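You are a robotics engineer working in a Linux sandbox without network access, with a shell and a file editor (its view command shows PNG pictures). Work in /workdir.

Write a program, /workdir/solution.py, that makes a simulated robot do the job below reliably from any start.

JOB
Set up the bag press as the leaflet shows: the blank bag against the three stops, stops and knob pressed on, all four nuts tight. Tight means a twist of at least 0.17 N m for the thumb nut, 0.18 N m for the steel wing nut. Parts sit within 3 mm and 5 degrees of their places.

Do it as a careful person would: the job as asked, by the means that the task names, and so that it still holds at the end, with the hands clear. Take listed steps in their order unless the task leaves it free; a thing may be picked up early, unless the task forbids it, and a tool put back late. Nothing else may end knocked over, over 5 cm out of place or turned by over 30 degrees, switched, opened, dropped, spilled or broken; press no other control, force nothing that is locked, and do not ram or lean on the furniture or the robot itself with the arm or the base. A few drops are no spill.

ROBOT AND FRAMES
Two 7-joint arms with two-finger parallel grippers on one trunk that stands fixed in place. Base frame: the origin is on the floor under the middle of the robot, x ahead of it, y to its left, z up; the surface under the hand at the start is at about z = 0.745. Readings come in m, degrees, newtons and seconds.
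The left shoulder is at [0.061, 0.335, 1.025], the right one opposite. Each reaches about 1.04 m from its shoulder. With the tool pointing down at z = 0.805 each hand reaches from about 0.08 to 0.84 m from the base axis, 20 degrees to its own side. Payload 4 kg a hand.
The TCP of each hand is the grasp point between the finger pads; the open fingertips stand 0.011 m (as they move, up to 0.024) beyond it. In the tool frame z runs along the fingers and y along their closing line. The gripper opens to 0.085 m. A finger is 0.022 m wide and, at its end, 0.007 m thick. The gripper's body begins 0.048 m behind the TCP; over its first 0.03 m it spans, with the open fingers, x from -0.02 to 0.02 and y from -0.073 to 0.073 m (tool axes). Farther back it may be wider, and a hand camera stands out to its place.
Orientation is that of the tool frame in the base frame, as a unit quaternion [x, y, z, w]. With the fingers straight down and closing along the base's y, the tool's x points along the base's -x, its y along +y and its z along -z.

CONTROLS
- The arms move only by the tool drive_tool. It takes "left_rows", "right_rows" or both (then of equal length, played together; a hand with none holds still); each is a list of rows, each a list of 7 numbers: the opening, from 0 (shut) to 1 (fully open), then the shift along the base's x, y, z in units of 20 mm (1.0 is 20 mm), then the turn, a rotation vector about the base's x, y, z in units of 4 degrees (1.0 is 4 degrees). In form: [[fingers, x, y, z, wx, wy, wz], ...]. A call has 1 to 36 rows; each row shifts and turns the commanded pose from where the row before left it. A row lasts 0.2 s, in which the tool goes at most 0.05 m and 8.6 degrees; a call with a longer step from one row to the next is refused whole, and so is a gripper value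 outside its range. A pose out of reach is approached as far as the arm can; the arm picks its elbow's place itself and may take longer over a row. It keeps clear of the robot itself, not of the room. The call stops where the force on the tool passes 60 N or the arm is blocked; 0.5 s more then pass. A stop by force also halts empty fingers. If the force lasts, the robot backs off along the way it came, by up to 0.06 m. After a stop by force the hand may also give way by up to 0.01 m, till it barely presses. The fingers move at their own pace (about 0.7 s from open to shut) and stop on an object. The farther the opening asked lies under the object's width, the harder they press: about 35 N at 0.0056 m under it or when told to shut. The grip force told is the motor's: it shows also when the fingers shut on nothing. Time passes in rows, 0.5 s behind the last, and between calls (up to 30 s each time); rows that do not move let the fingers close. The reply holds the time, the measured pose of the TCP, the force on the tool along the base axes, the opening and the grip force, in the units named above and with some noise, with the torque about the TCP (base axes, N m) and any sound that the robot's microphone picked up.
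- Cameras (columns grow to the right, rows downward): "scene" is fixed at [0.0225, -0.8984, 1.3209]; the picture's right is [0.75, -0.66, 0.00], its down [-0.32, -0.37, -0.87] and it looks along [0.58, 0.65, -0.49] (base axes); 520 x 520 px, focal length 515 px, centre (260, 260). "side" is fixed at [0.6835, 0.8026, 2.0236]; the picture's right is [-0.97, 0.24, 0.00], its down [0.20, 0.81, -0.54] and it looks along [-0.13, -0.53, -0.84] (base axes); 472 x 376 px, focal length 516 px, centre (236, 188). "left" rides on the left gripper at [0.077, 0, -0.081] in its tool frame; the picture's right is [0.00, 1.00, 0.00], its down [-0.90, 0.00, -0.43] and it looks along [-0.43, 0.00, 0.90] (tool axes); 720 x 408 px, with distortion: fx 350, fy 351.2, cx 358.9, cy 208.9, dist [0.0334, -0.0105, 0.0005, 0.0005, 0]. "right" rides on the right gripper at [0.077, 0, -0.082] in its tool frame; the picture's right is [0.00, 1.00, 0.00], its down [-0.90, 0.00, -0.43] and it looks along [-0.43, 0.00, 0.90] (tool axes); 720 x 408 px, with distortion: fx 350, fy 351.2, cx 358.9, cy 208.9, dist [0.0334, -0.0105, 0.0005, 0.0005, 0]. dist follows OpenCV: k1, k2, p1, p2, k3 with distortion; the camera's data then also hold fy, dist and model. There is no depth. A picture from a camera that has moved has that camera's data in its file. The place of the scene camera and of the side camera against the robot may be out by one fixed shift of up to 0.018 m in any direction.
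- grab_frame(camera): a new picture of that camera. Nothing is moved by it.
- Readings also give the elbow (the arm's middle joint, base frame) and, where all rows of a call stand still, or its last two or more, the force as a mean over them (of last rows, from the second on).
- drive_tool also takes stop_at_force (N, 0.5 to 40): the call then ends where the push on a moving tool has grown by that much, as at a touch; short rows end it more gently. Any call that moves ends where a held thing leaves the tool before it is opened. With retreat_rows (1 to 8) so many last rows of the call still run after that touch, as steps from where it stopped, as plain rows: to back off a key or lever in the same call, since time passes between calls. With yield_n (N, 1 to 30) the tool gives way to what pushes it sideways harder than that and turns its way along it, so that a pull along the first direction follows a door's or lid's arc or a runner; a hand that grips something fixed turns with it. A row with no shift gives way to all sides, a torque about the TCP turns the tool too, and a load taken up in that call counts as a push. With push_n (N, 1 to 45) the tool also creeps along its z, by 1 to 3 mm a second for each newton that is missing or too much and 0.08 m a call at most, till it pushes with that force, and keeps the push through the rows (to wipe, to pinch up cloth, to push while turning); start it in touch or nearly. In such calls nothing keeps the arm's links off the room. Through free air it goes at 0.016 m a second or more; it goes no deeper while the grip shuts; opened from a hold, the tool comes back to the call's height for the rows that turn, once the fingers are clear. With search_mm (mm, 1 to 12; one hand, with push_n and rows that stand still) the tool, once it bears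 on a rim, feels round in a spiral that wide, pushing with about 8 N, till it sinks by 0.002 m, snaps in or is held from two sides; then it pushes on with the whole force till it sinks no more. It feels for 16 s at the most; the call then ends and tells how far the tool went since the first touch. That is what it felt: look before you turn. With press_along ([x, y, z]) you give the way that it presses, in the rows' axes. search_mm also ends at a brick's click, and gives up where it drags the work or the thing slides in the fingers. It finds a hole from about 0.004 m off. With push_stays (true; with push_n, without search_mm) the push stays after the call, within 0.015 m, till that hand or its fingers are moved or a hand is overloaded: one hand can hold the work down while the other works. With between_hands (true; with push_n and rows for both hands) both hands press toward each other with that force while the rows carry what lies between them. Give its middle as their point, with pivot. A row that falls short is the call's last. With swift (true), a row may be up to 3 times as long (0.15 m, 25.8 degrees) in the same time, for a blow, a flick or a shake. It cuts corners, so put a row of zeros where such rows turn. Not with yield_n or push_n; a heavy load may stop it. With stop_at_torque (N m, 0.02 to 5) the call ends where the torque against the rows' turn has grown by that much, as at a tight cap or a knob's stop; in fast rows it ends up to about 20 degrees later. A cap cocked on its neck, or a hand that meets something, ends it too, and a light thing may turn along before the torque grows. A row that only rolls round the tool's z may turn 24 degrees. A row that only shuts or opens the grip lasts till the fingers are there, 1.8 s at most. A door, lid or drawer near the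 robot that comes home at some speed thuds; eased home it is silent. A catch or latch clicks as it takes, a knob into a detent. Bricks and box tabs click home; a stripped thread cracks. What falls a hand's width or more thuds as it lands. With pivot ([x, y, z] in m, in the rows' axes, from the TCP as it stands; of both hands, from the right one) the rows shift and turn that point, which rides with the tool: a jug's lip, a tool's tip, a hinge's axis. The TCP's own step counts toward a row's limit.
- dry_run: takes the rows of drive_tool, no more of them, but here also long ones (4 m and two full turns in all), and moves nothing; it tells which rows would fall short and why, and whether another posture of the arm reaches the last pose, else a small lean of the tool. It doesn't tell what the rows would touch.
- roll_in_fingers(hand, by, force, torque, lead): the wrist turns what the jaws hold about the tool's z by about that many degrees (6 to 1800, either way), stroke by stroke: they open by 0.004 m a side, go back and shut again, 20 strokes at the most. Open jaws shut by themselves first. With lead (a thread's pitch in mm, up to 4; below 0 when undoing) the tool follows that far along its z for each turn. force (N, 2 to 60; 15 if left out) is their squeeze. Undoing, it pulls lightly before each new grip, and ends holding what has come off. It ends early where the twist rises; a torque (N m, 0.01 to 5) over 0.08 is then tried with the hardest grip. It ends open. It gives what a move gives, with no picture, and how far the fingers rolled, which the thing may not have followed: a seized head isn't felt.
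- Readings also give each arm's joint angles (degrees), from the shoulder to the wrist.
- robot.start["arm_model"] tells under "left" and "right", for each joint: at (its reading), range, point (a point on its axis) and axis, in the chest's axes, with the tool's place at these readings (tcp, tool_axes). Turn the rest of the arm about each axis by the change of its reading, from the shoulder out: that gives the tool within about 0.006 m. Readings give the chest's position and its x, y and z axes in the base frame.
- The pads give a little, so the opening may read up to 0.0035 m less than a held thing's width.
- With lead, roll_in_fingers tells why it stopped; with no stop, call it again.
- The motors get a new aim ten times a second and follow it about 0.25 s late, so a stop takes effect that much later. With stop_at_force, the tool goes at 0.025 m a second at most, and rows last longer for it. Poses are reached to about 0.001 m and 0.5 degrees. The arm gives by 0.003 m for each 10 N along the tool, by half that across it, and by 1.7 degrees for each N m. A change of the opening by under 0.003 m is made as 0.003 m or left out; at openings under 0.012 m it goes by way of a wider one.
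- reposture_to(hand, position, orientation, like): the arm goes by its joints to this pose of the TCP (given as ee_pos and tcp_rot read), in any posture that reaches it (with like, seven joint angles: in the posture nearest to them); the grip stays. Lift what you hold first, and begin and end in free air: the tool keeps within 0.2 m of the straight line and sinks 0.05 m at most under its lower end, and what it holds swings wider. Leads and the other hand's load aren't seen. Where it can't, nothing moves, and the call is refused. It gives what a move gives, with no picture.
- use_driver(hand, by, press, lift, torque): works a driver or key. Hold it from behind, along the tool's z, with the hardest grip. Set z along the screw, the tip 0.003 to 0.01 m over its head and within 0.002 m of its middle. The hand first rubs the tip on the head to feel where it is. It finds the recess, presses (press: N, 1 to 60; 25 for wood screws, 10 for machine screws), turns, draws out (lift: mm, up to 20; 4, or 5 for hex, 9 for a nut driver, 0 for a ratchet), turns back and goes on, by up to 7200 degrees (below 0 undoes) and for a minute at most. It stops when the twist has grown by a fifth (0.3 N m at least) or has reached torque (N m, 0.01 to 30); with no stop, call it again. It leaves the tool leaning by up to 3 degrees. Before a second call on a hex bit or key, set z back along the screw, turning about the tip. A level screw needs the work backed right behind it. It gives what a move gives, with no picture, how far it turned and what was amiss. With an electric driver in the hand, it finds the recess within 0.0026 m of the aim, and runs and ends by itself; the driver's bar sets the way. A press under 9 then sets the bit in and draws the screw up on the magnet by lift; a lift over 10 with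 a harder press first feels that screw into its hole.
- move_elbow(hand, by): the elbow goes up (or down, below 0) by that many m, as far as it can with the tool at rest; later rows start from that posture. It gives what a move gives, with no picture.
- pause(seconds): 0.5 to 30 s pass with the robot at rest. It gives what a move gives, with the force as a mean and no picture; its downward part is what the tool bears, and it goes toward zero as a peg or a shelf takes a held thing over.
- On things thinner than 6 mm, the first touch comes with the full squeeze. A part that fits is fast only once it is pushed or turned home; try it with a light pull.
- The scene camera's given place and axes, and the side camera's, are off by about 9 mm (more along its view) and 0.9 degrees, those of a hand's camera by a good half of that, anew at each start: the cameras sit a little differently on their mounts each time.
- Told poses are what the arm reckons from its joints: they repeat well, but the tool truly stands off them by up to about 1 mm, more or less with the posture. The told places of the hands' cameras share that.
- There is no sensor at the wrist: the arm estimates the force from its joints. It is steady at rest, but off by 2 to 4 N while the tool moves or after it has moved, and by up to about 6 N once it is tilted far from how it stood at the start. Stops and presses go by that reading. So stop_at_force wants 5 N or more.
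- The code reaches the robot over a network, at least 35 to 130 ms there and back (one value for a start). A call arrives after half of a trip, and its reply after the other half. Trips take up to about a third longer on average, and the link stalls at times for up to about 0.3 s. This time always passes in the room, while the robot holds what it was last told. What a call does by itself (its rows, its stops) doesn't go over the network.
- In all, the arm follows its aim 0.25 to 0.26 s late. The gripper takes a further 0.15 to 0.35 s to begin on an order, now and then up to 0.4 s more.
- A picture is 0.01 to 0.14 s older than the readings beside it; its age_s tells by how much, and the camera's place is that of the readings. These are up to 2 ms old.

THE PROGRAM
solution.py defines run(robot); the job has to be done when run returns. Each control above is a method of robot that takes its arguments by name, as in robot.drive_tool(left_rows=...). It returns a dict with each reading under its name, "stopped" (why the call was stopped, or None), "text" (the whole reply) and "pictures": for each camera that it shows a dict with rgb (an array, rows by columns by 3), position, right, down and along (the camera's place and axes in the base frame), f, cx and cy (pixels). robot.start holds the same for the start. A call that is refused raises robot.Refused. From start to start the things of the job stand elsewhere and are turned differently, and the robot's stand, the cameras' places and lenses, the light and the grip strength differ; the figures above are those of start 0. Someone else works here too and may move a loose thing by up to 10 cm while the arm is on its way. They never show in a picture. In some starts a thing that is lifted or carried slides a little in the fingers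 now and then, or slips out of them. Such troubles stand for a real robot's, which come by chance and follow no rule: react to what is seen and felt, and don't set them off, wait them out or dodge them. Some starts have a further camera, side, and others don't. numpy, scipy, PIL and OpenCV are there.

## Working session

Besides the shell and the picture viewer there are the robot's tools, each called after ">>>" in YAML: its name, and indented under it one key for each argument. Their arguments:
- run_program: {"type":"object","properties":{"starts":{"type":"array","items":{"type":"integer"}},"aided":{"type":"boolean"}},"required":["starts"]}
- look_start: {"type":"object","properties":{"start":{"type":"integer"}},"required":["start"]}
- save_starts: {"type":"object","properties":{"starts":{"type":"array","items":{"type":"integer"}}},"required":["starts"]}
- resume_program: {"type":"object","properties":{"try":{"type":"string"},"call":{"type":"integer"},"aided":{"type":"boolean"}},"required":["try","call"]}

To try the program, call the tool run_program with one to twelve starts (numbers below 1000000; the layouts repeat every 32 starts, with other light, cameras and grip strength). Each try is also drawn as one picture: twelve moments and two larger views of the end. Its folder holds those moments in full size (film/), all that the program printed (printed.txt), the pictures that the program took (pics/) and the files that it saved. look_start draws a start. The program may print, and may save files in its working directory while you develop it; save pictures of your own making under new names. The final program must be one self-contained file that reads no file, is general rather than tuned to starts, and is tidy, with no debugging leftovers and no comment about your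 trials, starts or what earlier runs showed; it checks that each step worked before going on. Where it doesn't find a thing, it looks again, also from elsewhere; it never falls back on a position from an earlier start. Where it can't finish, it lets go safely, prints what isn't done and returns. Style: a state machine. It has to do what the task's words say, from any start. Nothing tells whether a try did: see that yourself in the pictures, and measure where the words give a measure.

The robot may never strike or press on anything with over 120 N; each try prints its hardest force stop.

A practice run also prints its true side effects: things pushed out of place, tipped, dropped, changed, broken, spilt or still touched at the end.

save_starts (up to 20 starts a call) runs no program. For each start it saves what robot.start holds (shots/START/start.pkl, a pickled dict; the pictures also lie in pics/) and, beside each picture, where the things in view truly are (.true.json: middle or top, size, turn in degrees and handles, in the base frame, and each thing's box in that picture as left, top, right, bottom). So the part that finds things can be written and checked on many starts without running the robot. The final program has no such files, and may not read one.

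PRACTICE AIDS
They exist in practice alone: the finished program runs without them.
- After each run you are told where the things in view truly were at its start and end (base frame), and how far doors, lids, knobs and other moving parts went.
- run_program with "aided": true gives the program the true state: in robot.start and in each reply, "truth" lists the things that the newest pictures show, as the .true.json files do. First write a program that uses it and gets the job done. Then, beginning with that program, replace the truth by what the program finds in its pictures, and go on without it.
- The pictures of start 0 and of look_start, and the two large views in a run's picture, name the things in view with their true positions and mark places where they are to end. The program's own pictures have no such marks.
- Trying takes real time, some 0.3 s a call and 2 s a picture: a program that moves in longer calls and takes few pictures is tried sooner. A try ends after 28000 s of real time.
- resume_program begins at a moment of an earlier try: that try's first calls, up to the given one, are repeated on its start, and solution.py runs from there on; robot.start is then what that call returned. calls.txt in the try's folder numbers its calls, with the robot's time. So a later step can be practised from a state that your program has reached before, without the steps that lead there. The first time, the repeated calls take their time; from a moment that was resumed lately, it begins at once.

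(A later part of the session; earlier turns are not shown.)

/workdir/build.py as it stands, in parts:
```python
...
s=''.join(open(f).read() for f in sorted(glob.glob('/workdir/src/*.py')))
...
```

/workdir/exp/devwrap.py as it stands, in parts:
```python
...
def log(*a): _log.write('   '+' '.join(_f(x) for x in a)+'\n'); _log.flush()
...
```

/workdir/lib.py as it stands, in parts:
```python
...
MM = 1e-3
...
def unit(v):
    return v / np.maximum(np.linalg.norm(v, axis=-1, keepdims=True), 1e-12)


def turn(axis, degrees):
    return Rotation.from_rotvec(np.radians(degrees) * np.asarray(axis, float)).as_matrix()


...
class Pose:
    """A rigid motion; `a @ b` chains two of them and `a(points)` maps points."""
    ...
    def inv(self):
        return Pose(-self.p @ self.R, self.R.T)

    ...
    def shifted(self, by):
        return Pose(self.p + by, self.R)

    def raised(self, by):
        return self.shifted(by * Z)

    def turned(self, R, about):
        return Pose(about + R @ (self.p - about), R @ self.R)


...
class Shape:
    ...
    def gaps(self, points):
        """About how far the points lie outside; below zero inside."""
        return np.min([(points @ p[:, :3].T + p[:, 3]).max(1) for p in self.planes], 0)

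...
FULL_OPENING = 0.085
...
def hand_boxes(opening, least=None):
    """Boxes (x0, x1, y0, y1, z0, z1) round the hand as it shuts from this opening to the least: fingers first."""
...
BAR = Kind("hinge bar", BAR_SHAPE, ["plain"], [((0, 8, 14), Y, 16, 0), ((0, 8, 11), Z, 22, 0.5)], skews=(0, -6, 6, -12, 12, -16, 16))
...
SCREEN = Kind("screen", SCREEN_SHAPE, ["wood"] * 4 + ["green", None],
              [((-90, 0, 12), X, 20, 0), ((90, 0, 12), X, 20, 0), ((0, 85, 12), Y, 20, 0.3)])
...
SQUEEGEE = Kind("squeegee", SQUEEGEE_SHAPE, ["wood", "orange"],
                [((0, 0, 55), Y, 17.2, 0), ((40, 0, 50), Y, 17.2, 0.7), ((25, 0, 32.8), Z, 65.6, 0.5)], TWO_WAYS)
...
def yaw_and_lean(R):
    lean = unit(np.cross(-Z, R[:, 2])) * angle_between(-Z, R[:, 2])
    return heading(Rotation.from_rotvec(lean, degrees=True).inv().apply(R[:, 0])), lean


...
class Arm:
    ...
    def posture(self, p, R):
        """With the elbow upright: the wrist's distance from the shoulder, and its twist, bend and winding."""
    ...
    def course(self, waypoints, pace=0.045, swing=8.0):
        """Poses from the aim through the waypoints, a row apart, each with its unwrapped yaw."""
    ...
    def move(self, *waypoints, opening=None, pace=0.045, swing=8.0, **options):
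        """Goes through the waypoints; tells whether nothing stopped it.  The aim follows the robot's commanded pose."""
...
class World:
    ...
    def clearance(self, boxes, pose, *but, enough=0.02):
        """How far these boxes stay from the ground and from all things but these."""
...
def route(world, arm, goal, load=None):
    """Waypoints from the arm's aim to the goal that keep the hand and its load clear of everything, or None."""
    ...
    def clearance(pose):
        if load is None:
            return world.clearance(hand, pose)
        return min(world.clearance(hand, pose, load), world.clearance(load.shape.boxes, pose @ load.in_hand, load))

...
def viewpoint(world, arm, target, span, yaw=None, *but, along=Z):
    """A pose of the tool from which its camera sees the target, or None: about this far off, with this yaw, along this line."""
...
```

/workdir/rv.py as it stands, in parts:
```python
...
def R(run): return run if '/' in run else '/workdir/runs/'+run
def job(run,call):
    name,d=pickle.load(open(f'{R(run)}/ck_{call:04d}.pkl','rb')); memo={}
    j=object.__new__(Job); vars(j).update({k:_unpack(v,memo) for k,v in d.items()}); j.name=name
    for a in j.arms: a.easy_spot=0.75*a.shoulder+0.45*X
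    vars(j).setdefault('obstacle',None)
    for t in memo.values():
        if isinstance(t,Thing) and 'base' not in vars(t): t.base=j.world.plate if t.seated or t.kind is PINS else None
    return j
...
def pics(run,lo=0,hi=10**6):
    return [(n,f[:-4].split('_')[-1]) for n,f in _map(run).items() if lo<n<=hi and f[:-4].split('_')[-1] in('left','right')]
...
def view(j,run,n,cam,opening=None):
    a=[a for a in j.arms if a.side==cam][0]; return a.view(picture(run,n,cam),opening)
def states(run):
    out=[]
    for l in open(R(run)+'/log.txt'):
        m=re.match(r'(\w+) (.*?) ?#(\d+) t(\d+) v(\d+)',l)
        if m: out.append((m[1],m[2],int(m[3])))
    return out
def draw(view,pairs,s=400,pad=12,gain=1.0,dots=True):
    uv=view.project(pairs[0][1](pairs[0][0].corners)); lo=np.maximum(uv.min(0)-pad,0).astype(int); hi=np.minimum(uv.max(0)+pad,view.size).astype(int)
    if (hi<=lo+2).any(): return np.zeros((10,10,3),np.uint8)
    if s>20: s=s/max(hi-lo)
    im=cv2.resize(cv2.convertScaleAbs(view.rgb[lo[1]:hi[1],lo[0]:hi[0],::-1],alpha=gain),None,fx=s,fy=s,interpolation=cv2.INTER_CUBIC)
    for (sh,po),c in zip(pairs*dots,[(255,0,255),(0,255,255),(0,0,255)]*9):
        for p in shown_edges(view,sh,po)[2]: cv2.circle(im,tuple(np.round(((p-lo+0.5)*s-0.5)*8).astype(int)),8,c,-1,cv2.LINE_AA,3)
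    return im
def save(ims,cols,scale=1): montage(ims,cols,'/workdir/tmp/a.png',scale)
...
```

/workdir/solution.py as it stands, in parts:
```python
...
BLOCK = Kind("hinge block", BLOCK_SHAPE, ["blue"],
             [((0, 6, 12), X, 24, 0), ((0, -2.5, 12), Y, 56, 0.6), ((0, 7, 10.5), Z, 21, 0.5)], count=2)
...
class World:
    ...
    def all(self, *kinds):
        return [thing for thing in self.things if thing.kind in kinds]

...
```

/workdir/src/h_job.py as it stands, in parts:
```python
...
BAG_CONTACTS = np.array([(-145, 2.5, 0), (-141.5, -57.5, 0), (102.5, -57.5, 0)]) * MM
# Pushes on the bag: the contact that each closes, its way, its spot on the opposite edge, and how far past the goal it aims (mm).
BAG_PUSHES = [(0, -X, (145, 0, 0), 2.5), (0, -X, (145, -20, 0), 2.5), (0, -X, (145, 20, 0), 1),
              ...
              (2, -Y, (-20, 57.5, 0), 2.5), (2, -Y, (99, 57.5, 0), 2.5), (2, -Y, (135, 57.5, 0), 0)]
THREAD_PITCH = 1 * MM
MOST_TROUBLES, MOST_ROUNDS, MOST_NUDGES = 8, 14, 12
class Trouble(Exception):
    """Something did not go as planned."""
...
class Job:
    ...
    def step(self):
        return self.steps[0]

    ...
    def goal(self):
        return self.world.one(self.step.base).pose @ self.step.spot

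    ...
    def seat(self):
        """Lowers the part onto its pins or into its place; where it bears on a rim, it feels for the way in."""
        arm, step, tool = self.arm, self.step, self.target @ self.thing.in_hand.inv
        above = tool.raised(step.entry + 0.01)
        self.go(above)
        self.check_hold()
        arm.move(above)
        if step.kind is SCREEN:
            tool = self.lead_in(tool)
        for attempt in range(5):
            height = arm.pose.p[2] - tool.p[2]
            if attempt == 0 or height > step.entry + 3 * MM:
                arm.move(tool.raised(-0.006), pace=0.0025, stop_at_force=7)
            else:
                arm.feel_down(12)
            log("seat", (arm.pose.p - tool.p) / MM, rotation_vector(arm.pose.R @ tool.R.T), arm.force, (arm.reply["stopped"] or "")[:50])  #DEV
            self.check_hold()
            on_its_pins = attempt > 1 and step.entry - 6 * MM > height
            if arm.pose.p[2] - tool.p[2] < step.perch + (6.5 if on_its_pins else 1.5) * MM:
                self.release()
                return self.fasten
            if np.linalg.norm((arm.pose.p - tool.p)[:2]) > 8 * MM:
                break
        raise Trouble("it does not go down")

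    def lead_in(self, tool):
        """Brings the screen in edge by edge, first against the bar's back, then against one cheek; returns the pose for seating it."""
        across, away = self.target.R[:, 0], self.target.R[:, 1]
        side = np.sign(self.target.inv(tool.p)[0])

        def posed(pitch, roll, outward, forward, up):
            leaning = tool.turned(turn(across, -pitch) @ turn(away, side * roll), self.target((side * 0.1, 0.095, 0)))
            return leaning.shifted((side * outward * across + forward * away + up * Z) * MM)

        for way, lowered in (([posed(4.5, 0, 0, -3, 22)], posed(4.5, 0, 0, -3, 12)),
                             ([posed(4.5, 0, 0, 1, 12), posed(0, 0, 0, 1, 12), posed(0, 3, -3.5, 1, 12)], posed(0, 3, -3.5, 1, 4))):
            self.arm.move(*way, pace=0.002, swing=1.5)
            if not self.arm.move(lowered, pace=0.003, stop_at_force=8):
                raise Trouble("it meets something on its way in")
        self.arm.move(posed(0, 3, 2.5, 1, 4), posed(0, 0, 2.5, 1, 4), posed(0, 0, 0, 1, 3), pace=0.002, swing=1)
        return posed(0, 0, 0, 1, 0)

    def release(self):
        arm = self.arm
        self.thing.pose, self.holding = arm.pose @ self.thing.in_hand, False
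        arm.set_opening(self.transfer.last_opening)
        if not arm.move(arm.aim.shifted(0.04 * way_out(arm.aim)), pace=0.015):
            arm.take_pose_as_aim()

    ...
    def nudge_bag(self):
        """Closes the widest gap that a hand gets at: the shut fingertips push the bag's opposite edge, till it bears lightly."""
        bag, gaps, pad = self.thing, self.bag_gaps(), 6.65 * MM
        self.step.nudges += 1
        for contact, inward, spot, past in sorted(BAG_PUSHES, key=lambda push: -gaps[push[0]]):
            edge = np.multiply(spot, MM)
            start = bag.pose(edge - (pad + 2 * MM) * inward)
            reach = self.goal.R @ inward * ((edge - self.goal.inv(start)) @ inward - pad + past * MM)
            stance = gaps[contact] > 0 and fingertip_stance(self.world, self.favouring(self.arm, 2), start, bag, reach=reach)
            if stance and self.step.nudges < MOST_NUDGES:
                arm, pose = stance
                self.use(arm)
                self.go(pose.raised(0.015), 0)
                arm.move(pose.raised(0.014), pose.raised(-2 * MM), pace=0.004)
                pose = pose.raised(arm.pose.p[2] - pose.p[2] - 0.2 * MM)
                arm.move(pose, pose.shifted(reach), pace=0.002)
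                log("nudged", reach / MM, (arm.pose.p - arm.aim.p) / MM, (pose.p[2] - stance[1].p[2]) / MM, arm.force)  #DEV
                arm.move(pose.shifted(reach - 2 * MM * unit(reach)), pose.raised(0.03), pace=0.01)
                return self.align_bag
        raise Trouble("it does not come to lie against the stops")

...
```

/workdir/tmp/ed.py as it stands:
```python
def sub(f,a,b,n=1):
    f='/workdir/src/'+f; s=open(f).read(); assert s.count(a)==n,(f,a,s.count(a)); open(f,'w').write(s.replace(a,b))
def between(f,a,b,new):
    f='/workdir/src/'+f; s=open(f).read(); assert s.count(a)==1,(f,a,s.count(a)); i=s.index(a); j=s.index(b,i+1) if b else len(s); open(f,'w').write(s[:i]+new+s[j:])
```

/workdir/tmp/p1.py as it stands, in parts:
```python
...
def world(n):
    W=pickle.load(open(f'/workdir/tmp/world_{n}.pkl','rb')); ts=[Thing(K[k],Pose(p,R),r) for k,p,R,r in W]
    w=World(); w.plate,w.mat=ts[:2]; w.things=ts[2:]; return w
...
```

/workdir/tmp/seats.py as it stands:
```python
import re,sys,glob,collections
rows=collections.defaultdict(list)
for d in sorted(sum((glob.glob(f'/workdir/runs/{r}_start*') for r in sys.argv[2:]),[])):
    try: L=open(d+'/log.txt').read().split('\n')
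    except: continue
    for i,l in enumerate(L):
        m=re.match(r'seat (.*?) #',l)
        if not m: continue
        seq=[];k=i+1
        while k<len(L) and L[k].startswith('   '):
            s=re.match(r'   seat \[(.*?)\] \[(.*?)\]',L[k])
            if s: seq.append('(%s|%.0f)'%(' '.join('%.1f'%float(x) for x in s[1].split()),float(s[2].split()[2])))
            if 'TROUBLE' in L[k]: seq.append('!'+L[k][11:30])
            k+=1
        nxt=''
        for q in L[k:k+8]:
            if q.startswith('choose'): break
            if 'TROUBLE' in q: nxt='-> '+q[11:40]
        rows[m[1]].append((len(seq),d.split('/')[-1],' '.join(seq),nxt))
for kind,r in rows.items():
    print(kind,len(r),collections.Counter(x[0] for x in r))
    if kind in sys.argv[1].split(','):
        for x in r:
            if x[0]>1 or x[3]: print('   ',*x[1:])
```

```bash
cd /workdir && cat src/b_shapes.py src/b_things.py
```

```text
# ---------------------------------------------------------------- the things, measured in mm

def pin(x, y, radius, top, foot=0.0, taper=1.2):
    return lathe([(radius, foot), (radius, top - 2.8), (radius - taper, top)], (x, y), 16)


def trough(length, width, height, inner_length, inner_width, y=0.0):
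    a, b, c, d = length / 2, width / 2, inner_length / 2, inner_width / 2
    return [box(-a, a, y - b, y - d, 0, height), box(-a, a, y + d, y + b, 0, height),
            box(-a, -c, y - d, y + d, 0, height), box(c, a, y - d, y + d, 0, height)]


def bores(places, bottom, top, radius):
    return [disc((x, y, z), normal, radius) for x, y in places for z, normal in ((top, Z), (bottom, -Z))]


# The plate's frame lies in the middle of its top: x to the robot's right, y away from the robot.
STOP_PINS = [(-135, 1.3), (-122, -68.2), (122, -68.2)]
REST_PLACES = [(-83, -103.7), (83, -103.7)]
HINGE_STUDS = [(-118, 121.8), (118, 121.8)]
SLOT_Y = -138
PLATE_PINS = ([pin(x, y, 3, 9.2) for x, y in STOP_PINS]
              + [pin(x + dx, y, 2.55, 14.4) for x, y in REST_PLACES for dx in (-8, 8)]
              + [pin(x, y, 2.8, 40.2, taper=0.8) for x, y in HINGE_STUDS] + [pin(x, y + 17, 3, 27.8) for x, y in HINGE_STUDS])
PLATE_BODY = [box(-146, 146, -150.4, 150.4, -18, 0)] + trough(126, 22, 18, 114, 8.6, SLOT_Y)
PLATE_SHAPE = Shape(PLATE_BODY, step=3)
PINS_SHAPE = Shape(PLATE_PINS, step=2)
WHOLE_PLATE_SHAPE = Shape(PLATE_BODY + PLATE_PINS, step=3)

WING = [(6, 3.9), (14.5, 8.6), (19.7, 18), (17, 23), (10, 21), (5.7, 12)]
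BAR_STUDS = [(-55, 8), (55, 8)]
BAR_PINS = [pin(x, y, 2.8, 44, 22, 0.8) for x, y in BAR_STUDS]
SCREEN_PINS = [pin(0, -85, 3, 29, 20)]

STOP_SHAPE = Shape([lathe([(9, 0), (9, 18)])], [disc((0, 0, 0), -Z, 3)], fillet=1.45)
THREE_STOPS_SHAPE = Shape([lathe([(9, 0), (9, 18)], xy) for xy in STOP_PINS], fillet=1.45)
REST_SHAPE = Shape([box(-16, 16, -8, 8, 0, 22), box(-16, 16, 8, 25, 0, 3)], bores([(-8, 0), (8, 0)], 0, 22, 2.9), fillet=0.2)
BLOCK_SHAPE = Shape([box(-11.9, 11.9, -11.8, 25.3, 0, 21), box(-11.9, 11.9, -21.2, -11.8, 0, 9.3),
                     box(-11.9, 11.9, -30.5, -21.2, 0, 21)], bores([(0, 0), (0, 17.3)], 0, 21, 3.4), fillet=0.3)
KEEPER_SHAPE = Shape([box(-11.8, 11.8, -30.6, 25.1, 0, 9)], bores([(0, 0), (0, 17.3)], 0, 9, 3.5), fillet=0.4)
THUMB_NUT_SHAPE = Shape([lathe([(11.8, 5.2), (11.8, 16)]), lathe([(6, 0), (6, 5.2)])], bores([(0, 0)], 0, 16, 3.1))
JAW_SHAPE = Shape([box(-12, 12, -26, 14, 0, 8.3), box(-12, 12, 8.6, 14, -8.3, 0)], bores([(0, 0)], 0, 8.3, 3.3))
WING_NUT_SHAPE = Shape([lathe([(7.5, 0), (7.5, 12)]), slab(WING, -1.7, 1.7), slab([(-x, z) for x, z in WING], -1.7, 1.7)],
                       bores([(0, 0)], 0, 12, 3))
KNOB_SHAPE = Shape([lathe([(10, 12), (12, 14), (12, 23.7), (11.3, 25.3), (9.7, 26)]), lathe([(7, 0), (7, 12)])],
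                   [disc((0, 0, 0), -Z, 3)])
BAR_SHAPE = Shape([box(-105, 105, 0, 16, 0, 22), box(-105, 105, -20, 0, 0, 3), box(-105, -101, -20, 0, 3, 12),
                   box(101, 105, -20, 0, 3, 12), lathe([(3, -129), (3, 129)], (8.3, 13.8), 16, (1, 2, 0))] + BAR_PINS, step=2.5)
SCREEN_SHAPE = Shape(trough(200, 190, 20, 160, 150) + [box(-80, 80, -75, 75, 0, 0.8)] + SCREEN_PINS, step=3)
SQUEEGEE_SHAPE = Shape([box(-55, 55, -8.6, 8.6, 26, 65.6), box(-56, 56, -3, 3, 0, 26)], step=2.5)
BAG_SHAPE = Shape([box(-145, 112.3, -57.5, 57.5, 0, 1), box(125.6, 145, -57.5, 57.5, 0, 1),
                   box(112.3, 125.6, -57.5, -27.5, 0, 1), box(112.3, 125.6, 27.5, 57.5, 0, 1)], step=3)
HOLDER_SHAPE = Shape(trough(128, 22, 17, 116, 8.4), step=2.5)
BAG_STAND_SHAPE = Shape([box(-70, 70, -10.6, 10.6, 0, 21)], step=2.5)
MAT_SHAPE = Shape([box(-468.5, 468.5, -282.5, 282.5, -9, 0)], step=8)
LEAFLET_SHAPE = Shape([np.array([(x, y + dy, z) for x in (-210, 210) for y, z in ((0, 3), (148, 259)) for dy in (0, 1)])], step=6)
EASEL_SHAPE = Shape([np.array([(x, y, z) for x in (-210, 210) for y, z in ((-2, 0), (148, 260), (200, 260), (200, 0))])], step=6)

# The hand, in the tool's frame.
DOWN = np.diag([1.0, -1.0, -1.0])
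FULL_OPENING = 0.085
CAMERA_PLACE = np.array([0.077, 0, -0.081])
SHOULDER = np.array([0.061, 0.335, 1.025])
UPPER_ARM, FOREARM, WRIST_BEHIND = 0.42, 0.3143, 0.3095
GIVE_PER_NEWTON = 0.75 * MM
PALM = [(-19, 19, -42, 42, -100, -47), (-38, 38, -38, 38, -330, -98), (35, 101, -15, 15, -122, -80),
        (-55, -30, -15, 15, -122, -80), (35, 83, -50, 50, -165, -139), (-55, 55, -55, 55, -365, -255)]


def fingertip(opening):
    """How far the fingertips stand beyond the TCP."""
    return (np.sqrt(57.2 ** 2 - (opening / MM / 2 - 6.5) ** 2) - 33.0) * MM


def hand_boxes(opening, least=None):
    """Boxes (x0, x1, y0, y1, z0, z1) round the hand as it shuts from this opening to the least: fingers first."""
    least = opening if least is None else least
    f, g, tip = least / MM / 2, opening / MM / 2, fingertip(least) / MM
    half = [(-7.5, 7.5, f, g + 6.5, tip - 38, tip), (-11, 11, f, g + 6.5, tip - 38, tip - 2),
            (-10, 10, g + 6.5, g + 13.5, tip - 38, tip - 6.5), (-19, 19, f - 2, g + 34, -100, tip - 36),
            (-14, 14, 0, max(68, g + 34), -100, tip - 62)]
    mirrored = [[b, (b[0], b[1], -b[3], -b[2], b[4], b[5])] for b in half]
    return np.array([b for pair in mirrored for b in pair] + PALM) * MM


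def box_corners(boxes):
    return boxes[:, list(itertools.product((0, 1), (2, 3), (4, 5)))].reshape(-1, 3)


def box_gaps(points, boxes):
    """How far each point lies outside the nearest box."""
    points = points[..., None, :]
    outside = np.maximum(np.maximum(boxes[:, 0::2] - points, points - boxes[:, 1::2]), 0)
    return np.sqrt((outside * outside).sum(-1).min(-1))


@functools.cache
def pad_shape(opening_mm):
    """Both finger pads: a carrier with a layer of rubber on it."""
    g, tip = opening_mm / 2, fingertip(opening_mm * MM) / MM
    edge = [(6.35 + 4.65 * np.cos(a), tip - 4.65 + 4.65 * np.sin(a)) for a in np.linspace(0, np.pi / 2, 5)] + [(11, tip - 37.1)]
    edge += [(-x, z) for x, z in edge]
    return Shape([slab(edge, side * (g + inner), side * (g + outer))
                  for side in (1, -1) for inner, outer in ((0.1, 1.45), (1.65, 6.65))])


@functools.cache
def finger_shape(opening_mm):
    """All of the fingers that the hand's own camera can see."""
    boxes = hand_boxes(opening_mm * MM)[4:8] / MM
    return Shape([p / MM for p in pad_shape(opening_mm).pieces] + [box(*b) for b in boxes], step=20)


# ---------------------------------------------------------------- kinds of things

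ROUND = [placed(yaw=yaw) for yaw in range(0, 360, 15)]
TWO_WAYS = [Pose(), placed(yaw=180)]


class Kind:
    """A kind of thing: its shape, its pieces' colours, and the motions that leave it the same.

    A pinch is a way to grip it: the middle between the pads, the closing line, the width (mm) and a cost.
    The fingers may take it askew by one of its skews; it then swings square to them as it is lifted.
    """

    def __init__(self, name, shape, tones, pinches=(), same=(Pose(),), count=1, skews=(0,)):
        self.name, self.shape, self.pinches, self.same, self.count, self.skews = name, shape, pinches, same, count, skews
        self.tone = tones[0]
        self.spots = [(tone, *self._face_spots(piece))
                      for tone, piece in zip(itertools.chain(tones, itertools.repeat(tones[-1])), shape.pieces) if tone]

    def _face_spots(self, piece):
        """Points spread over a piece's bare faces, with their normals."""
        hull, random = ConvexHull(piece), np.random.default_rng(0)
        a, b, c = piece[hull.simplices].transpose(1, 0, 2)
        area = np.linalg.norm(np.cross(b - a, c - a), axis=1)
        face = random.choice(len(area), int(np.clip(area.sum() / (8 * MM) ** 2, 6, 80)), p=area / area.sum())
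        points = np.einsum("nk,nkd->nd", random.dirichlet((1, 1, 1), len(face)), piece[hull.simplices[face]])
        normals = hull.equations[face, :3]
        bare = ~self.shape.contains(points + 0.2 * MM * normals)
        for centre, _, radius in self.shape.marks:
            bare &= np.linalg.norm(points - centre, axis=1) > radius + MM
        return points[bare], normals[bare]

    def lying(self, downs, apart):
        """It on the level z = 0 with its middle over the origin, once for each distinct one of its own directions down."""
        found = []
        for down in downs:
            if all(angle_between(same.R @ down, -pose.R[2]) > apart for same in self.same for pose in found):
                R = Rotation.align_vectors([-Z], [down])[0].as_matrix()
                found.append(Pose(np.r_[-(R @ self.shape.centre)[:2], -(self.shape.corners @ R[2]).min()], R))
        return found

    def restings(self):
        """The ways in which it stays lying on a level surface; upright comes first."""
        low, high = self.shape.corners.min(0), self.shape.corners.max(0)
        inside = low + (high - low) * np.random.default_rng(0).random((4000, 3))
        corners = self.shape.corners - inside[self.shape.contains(inside)].mean(0)
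        downs = []
        for *down, height in sorted(np.unique(ConvexHull(corners).equations.round(6), axis=0), key=lambda plane: plane[2]):
            foot = self.lying([np.array(down)], 0)[0].R @ corners[corners @ down + height > -0.05 * MM].T
            if ConvexHull(foot[:2].T, qhull_options="QJ").equations[:, 2].max() < 0.03 * height:
                downs.append(np.array(down))
        return self.lying(downs, 9)

    def holds(self):
        return Grasps(self, False)

    def takes(self):
        return Grasps(self, True) if any(self.skews) else self.holds

    def leanings(self):
        """All the other ways in which it may lie when something props it up."""
        return self.lying(unit(np.random.default_rng(0).normal(size=(300, 3))), 24)


class Grasps:
    """All poses of the tool, in a thing's frame, at which the fingers hold one of its pinches, or else take it."""

    def __init__(self, kind, taking):
        found = []
        for middle, axis, width, cost in kind.pinches:
            across, middle = Z if axis[2] == 0 else np.cross(axis, X), np.array(middle) * MM
            for side, angle, depth in itertools.product((1, -1), range(0, 360, 5), (0, 2.5, 5, 8, 11)):
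                along = turn(axis, angle) @ -across
                tool = Pose(middle + (depth * MM - fingertip(width * MM)) * along, np.c_[np.cross(side * axis, along), side * axis, along])
                if box_gaps(tool.inv(kind.shape.points[::2]), hand_boxes((width + 4) * MM)).min() > 1.2 * MM:
                    for skew in kind.skews:
                        pose = tool.turned(turn(tool.R[:, 0], skew * taking), middle)
                        found.append((pose.p, pose.R, (width + abs(skew * taking) / 3) * MM, cost + 1.2 * ((depth - 9) / 9) ** 2 + abs(skew) / 6))
        self.p, self.R, self.width, self.cost = map(np.array, zip(*found))

    def __getitem__(self, index):
        return Pose(self.p[index], self.R[index])

    def at(self, poses):
        """The tool's places and rotations, by grasp and by pose of the thing."""
        p, R = np.array([pose.p for pose in poses]), np.array([pose.R for pose in poses])
        return p + np.einsum("sij,gj->gsi", R, self.p), R @ self.R[:, None]


class Thing:
    def __init__(self, kind, pose, rating=0.0):
        self.kind, self.shape, self.pose, self.rating = kind, kind.shape, pose, rating
        self.base = self.in_hand = None
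        self.evidence, self.troubles = 0.0, 0

    @property
    def place(self):
        return self.pose(self.shape.centre)

    @property
    def telling_line(self):
        """The line of sight that shows how it lies: the two ends of a stop differ only by a hole, and the bag is thin."""
        return self.pose.R[:, 2] if self.kind in (STOP, BAG) else Z


PLATE = Kind("plate", PLATE_SHAPE, ["green", "wood"])
PINS = Kind("plate's pins", PINS_SHAPE, [None])
MAT = Kind("mat", MAT_SHAPE, ["plain"])
LEAFLET = Kind("leaflet", LEAFLET_SHAPE, ["plain"])
EASEL = Kind("leaflet's easel", EASEL_SHAPE, [None])
HOLDER = Kind("holder", HOLDER_SHAPE, ["wood"])
BAG_STAND = Kind("bag's stand", BAG_STAND_SHAPE, ["wood"])
STOP = Kind("stop", STOP_SHAPE, ["yellow"], [((0, 0, 10), X, 18, 0)], ROUND, 3)
REST = Kind("rest", REST_SHAPE, ["white"], [((0, 0, 13), X, 32, 0), ((0, 0, 13), Y, 16, 0.2), ((0, 0, 11), Z, 22, 0.5)], count=2)
BLOCK = Kind("hinge block", BLOCK_SHAPE, ["blue"],
             [((0, 6, 12), X, 24, 0), ((0, -2.5, 12), Y, 56, 0.6), ((0, 7, 10.5), Z, 21, 0.5)], count=2)
BAR = Kind("hinge bar", BAR_SHAPE, ["plain"], [((0, 8, 14), Y, 16, 0), ((0, 8, 11), Z, 22, 0.5)], skews=(0, -6, 6, -12, 12, -16, 16))
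KEEPER = Kind("keeper", KEEPER_SHAPE, ["black"],
              [((0, 7, 4.5), X, 24, 0), ((0, -12, 4.5), X, 24, 0.5), ((0, -3, 4.5), Y, 56, 0.6), ((0, -3, 4.5), Z, 9, 0.5)],
              [Pose(), Pose((0, 0, 9 * MM), turn(Y, 180))], 2)
THUMB_NUT = Kind("thumb nut", THUMB_NUT_SHAPE, ["yellow"], [((0, 0, 10.6), X, 23.4, 0)], ROUND, 2)
BAG = Kind("bag", BAG_SHAPE, ["plain"], [((x, 47, 0.5), Z, 4, abs(x) / 150) for x in (-80, -40, 0, 40)], skews=(0, -4, 4, -8, 8))
SCREEN = Kind("screen", SCREEN_SHAPE, ["wood"] * 4 + ["green", None],
              [((-90, 0, 12), X, 20, 0), ((90, 0, 12), X, 20, 0), ((0, 85, 12), Y, 20, 0.3)])
JAW = Kind("jaw", JAW_SHAPE, ["red"],
           [((0, -2, 4.2), X, 24, 0), ((0, 3, -0.5), X, 24, 1.5), ((0, -6, 4.2), Y, 40, 0.6), ((0, -10, 4.2), Z, 8.3, 0.5)], count=2)
WING_NUT = Kind("wing nut", WING_NUT_SHAPE, ["steel"], [((0, 0, 8), Y, 15, 0), ((0, 0, 17), X, 39.4, 1)], TWO_WAYS, 2)
KNOB = Kind("knob", KNOB_SHAPE, ["black"], [((0, 0, 19), X, 24, 0)], ROUND)
SQUEEGEE = Kind("squeegee", SQUEEGEE_SHAPE, ["wood", "orange"],
                [((0, 0, 55), Y, 17.2, 0), ((40, 0, 50), Y, 17.2, 0.7), ((25, 0, 32.8), Z, 65.6, 0.5)], TWO_WAYS)
SMALL_KINDS = [STOP, REST, BLOCK, KEEPER, THUMB_NUT, JAW, WING_NUT, KNOB]
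LOOSE_KINDS = [BAG, SCREEN, SQUEEGEE, HOLDER, BAR] + SMALL_KINDS


def lookalikes(tone):
    return [kind for kind in SMALL_KINDS if kind.tone == tone or {kind.tone, tone} == {"white", "steel"}]
```

```bash
cd /workdir && grep -n "Step(BAR" tmp/src_0*/h_job.py runs/0{2,3}[0-9]_start*/solution.py 2>/dev/null | sed 's/_start[0-9]*//' | awk -F: '{print $1,$3}' | uniq | awk '{$1=$1};1' | cut -c1-120 | uniq -f1; cat > tmp/q4.py <<'EOF'
from rv import *
ims=[]
for run in ['042_start321','042_start325','042_start328','042_start329']:
    S=states(run)
    i=[k for k,s in enumerate(S) if s[0]=='carry' and s[1]=='keeper']
    for k in i[-2:]:
        n=S[k][2]; j=job(run,n); v=view(j,run,*pics(run,n)[0])
        bl=min(j.world.all(BLOCK),key=lambda b:np.linalg.norm(b.place-j.goal.p))
        ims.append(draw(v,[(BLOCK.shape,bl.pose)],380,25,1.3,False))
save(ims,4)
EOF
./py tmp/q4.py
```

```text
tmp/src_037/h_job.py + [Step(BAR, PLATE, (0, 95, 0), 21)]
runs/020/solution.py + [Step(BAR, PLATE, (0, 96.7, 0), 21)]
runs/031/solution.py + [Step(BAR, PLATE, (0, 95, 0), 21)]
```

View /workdir/tmp/a.png

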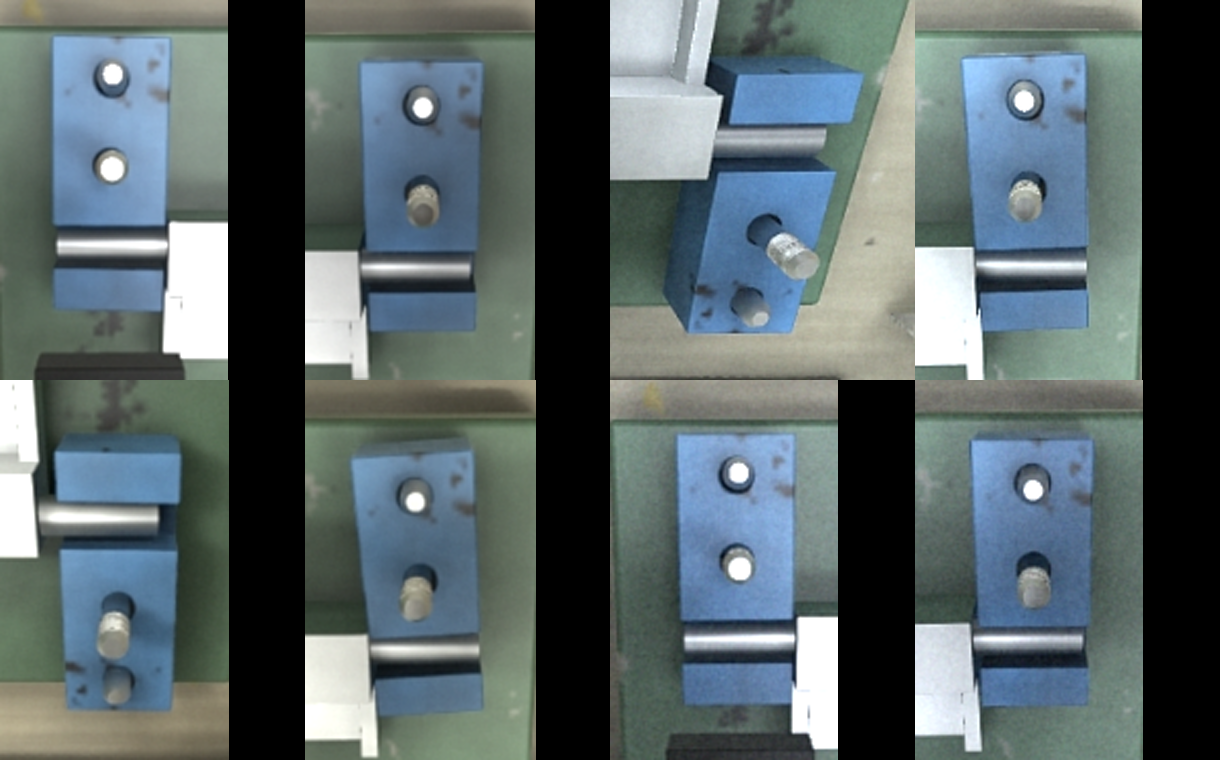

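```bash
cd /workdir && cat > tmp/e1.py <<'EOF'
from ed import *
f='h_job.py'
between(f,'# Pushes on the bag','THREAD_PITCH =','''# Pushes on the bag: the contacts that each closes, its way, its spot on the opposite edge, and how far past the goal it aims (mm).
BAG_PUSHES = [([0], -X, (145, 0, 0), 2.5), ([0], -X, (145, -20, 0), 2.5), ([0], -X, (145, 20, 0), 1), ([1, 2], -Y, (-20, 57.5, 0), 2.5),
              ([1], -Y, (-137, 57.5, 0), 2.5), ([2], -Y, (99, 57.5, 0), 2.5), ([2], -Y, (135, 57.5, 0), 0)]
# Ways into a snug place: the corner that leads (mm), then the stations as pitch, roll, and the shift outward, forward and up (mm).
LEAD_INS = {BAR: ((105, 0), [(0, 4.5, -3.5, 0, 26), (0, 4.5, -3.5, 0, 15), (0, 4.5, 2, 0, 15), (0, 0, 2, 0, 15), (0, 0, 0, 0, 14)]),
            SQUEEGEE: ((56, 0), [(0, 5, -3.5, 0, 23), (0, 5, -3.5, 0, 13), (0, 5, 2, 0, 13), (0, 0, 2, 0, 13), (0, 0, 0, 0, 12)]),
            SCREEN: ((100, 95), [(4.5, 0, 0, -3, 22), (4.5, 0, 0, -3, 12), (4.5, 0, 0, 1, 12), (0, 0, 0, 1, 12), (0, 3, -3.5, 1, 12),
                                 (0, 3, -3.5, 1, 4), (0, 3, 2.5, 1, 4), (0, 0, 2.5, 1, 4), (0, 0, 0, 1, 3)])}
''')
sub(f,'''        if step.kind is SCREEN:
            tool = self.lead_in(tool)''','''        if step.kind in LEAD_INS:
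            tool = self.lead_in(tool, *LEAD_INS[step.kind])''')
between(f,'    def lead_in(self, tool):','    def release(self):','''    def lead_in(self, tool, corner, stations):
        """Dips one edge in, slides it against its wall and levels the part; returns the pose for seating it."""
        across, away = self.target.R[:, 0], self.target.R[:, 1]
        side = 1 if self.target.inv(tool.p)[0] > 0 else -1
        pivot, height = self.target(np.r_[corner, 0] * (side, 1, 0) * MM), 0
        for pitch, roll, outward, forward, up in stations:
            leaning = tool.turned(turn(across, -pitch) @ turn(away, side * roll), pivot)
            pose = leaning.shifted((side * outward * across + forward * away + up * Z) * MM)
            if up > height - 2:
                self.arm.move(pose, pace=0.002, swing=1.2)
            elif not self.arm.move(pose, pace=0.003, stop_at_force=8):
                raise Trouble("it meets something on its way in")
            log("lead", (self.arm.pose.p - pose.p) / MM, self.arm.force)  #DEV
            height = up
        return pose.raised(-height * MM)

''')
sub(f,'''        for contact, inward, spot, past in sorted(BAG_PUSHES, key=lambda push: -gaps[push[0]]):''','''        for contacts, inward, spot, past in sorted(BAG_PUSHES, key=lambda push: -gaps[push[0]].sum()):''')
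sub(f,'''stance = gaps[contact] > 0 and fingertip''','''stance = gaps[contacts].max() > 0 and fingertip''')
sub(f,'''pose.p[2] - 0.2 * MM)''','''pose.p[2] - 0.7 * MM)''')
sub(f,'''log("nudged", reach / MM,''','''log("nudged", spot, reach / MM,''')
EOF
cd tmp && python3 e1.py && cd .. && python3 build.py dev && grep -n -A3 "go failed False" runs/042_start326/log.txt | head; grep -n "align_bag" runs/042_start326/log.txt; cat > tmp/q4.py <<'EOF'
from rv import *
run='042_start326'
S=states(run)
n=[s[2] for s in S if s[0]=='align_bag'][2]
j=job(run,n); arm=j.arm; w=j.world
print(arm.side,arm.aim.p,arm.yaw,yaw_and_lean(arm.aim.R))
goal=viewpoint(w,arm,j.goal.p,0.3,0,j.thing); print(goal.p,yaw_and_lean(goal.R))
arm.asked_opening=FULL_OPENING
hand=hand_boxes(FULL_OPENING,arm.opening)
print(route(w,arm,goal), w.clearance(hand,arm.aim))
for z in (0.91,0.96,1.02):
  for back in (0,0.06,0.15):
    ab=lambda pose: Pose(np.r_[pose.p[:2] + back * unit(arm.shoulder + 0.3 * X - pose.p)[:2], max(z, pose.p[2])],pose.R)
    poses=[p for p,_ in arm.course([ab(arm.aim),ab(goal),goal],0.015,6)]
    spans=arm.posture(np.array([p.p for p in poses]),np.array([p.R for p in poses]))[0]
    print(z,back,spans.max().round(3),np.round([w.clearance(hand,p)/MM for p in poses]).astype(int))
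EOF
./py tmp/q4.py
```

```text
558:   go failed False None [-0.045 0.101 0.148]
559-   reposture_to None
560-   bag [-0.334 -0.208 -0.011] -0.228 1.304
561-choose screen #830 t1688 v84 left
549:align_bag bag #808 t1648 v81 left
553:align_bag bag #816 t1663 v82 left
557:align_bag bag #824 t1680 v83 left
763:align_bag bag #1153 t2300 v122 right
left [ 0.61 -0.15  0.83] -90.23506590540464 (-90.23506590540465, array([-12.  ,   0.05,   0.  ]))
[ 0.57 -0.05  0.97] (0.0, array([ 0., -0.,  0.]))
None -0.00097009579530603
0.91 0 0.72 [-2 12 20 20 20 20 20 20 20 20 20 20 20 20 20 20 20 20 20 20 20 20 20 20 20]
0.91 0.06 0.697 [ 0  9 20 20 20 20 20 20 20 20 20 20 20 20 20 20 20 20 20 20 20 20 20 20 20 20 20 20 20]
0.91 0.15 0.692 [ 0  8 20 20 20 20 20 20 20 20 20 20 20 20 20 20 20 20 20 20 20 20 20 20 20 20 20 20 20 20 20 20 20 20 20 20 20 20 20]
0.96 0 0.734 [-1 14 20 20 20 20 20 20 20 20 20 20 20 20 20 20 20 20 20 20 20 20 20 20 20 20 20 20]
0.96 0.06 0.7 [-1 11 20 20 20 20 20 20 20 20 20 20 20 20 20 20 20 20 20 20 20 20 20 20 20 20 20 20 20 20 20 20]
0.96 0.15 0.695 [ 0  8 20 20 20 20 20 20 20 20 20 20 20 20 20 20 20 20 20 20 20 20 20 20 20 20 20 20 20 20 20 20 20 20 20 20 20 20 20 20 20]
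1.02 0 0.756 [-1 14 20 20 20 20 20 20 20 20 20 20 20 20 20 20 20 20 20 20 20 20 20 20 20 20 20 20 20 20 20 20 20 20 20]
1.02 0.06 0.71 [-2 12 20 20 20 20 20 20 20 20 20 20 20 20 20 20 20 20 20 20 20 20 20 20 20 20 20 20 20 20 20 20 20 20 20 20 20]
1.02 0.15 0.697 [ 0 10 20 20 20 20 20 20 20 20 20 20 20 20 20 20 20 20 20 20 20 20 20 20 20 20 20 20 20 20 20 20 20 20 20 20 20 20 20 20 20 20 20 20 20]
```

```bash
cd /workdir && cat > tmp/e1.py <<'EOF'
from ed import *
sub('h_job.py','''2 * MM * unit(reach)), pose.raised(0.03), pace=0.01)''','''2 * MM * unit(reach)), pose.raised(0.045), pace=0.01)''')
EOF
cd tmp && python3 e1.py && cd .. && echo '{"real":2400,"troubles":6,"only":["stop","hinge block","hinge bar","bag","squeegee"]}' > tmp/conf.json && python3 build.py dev
```

```text
(no output)
```

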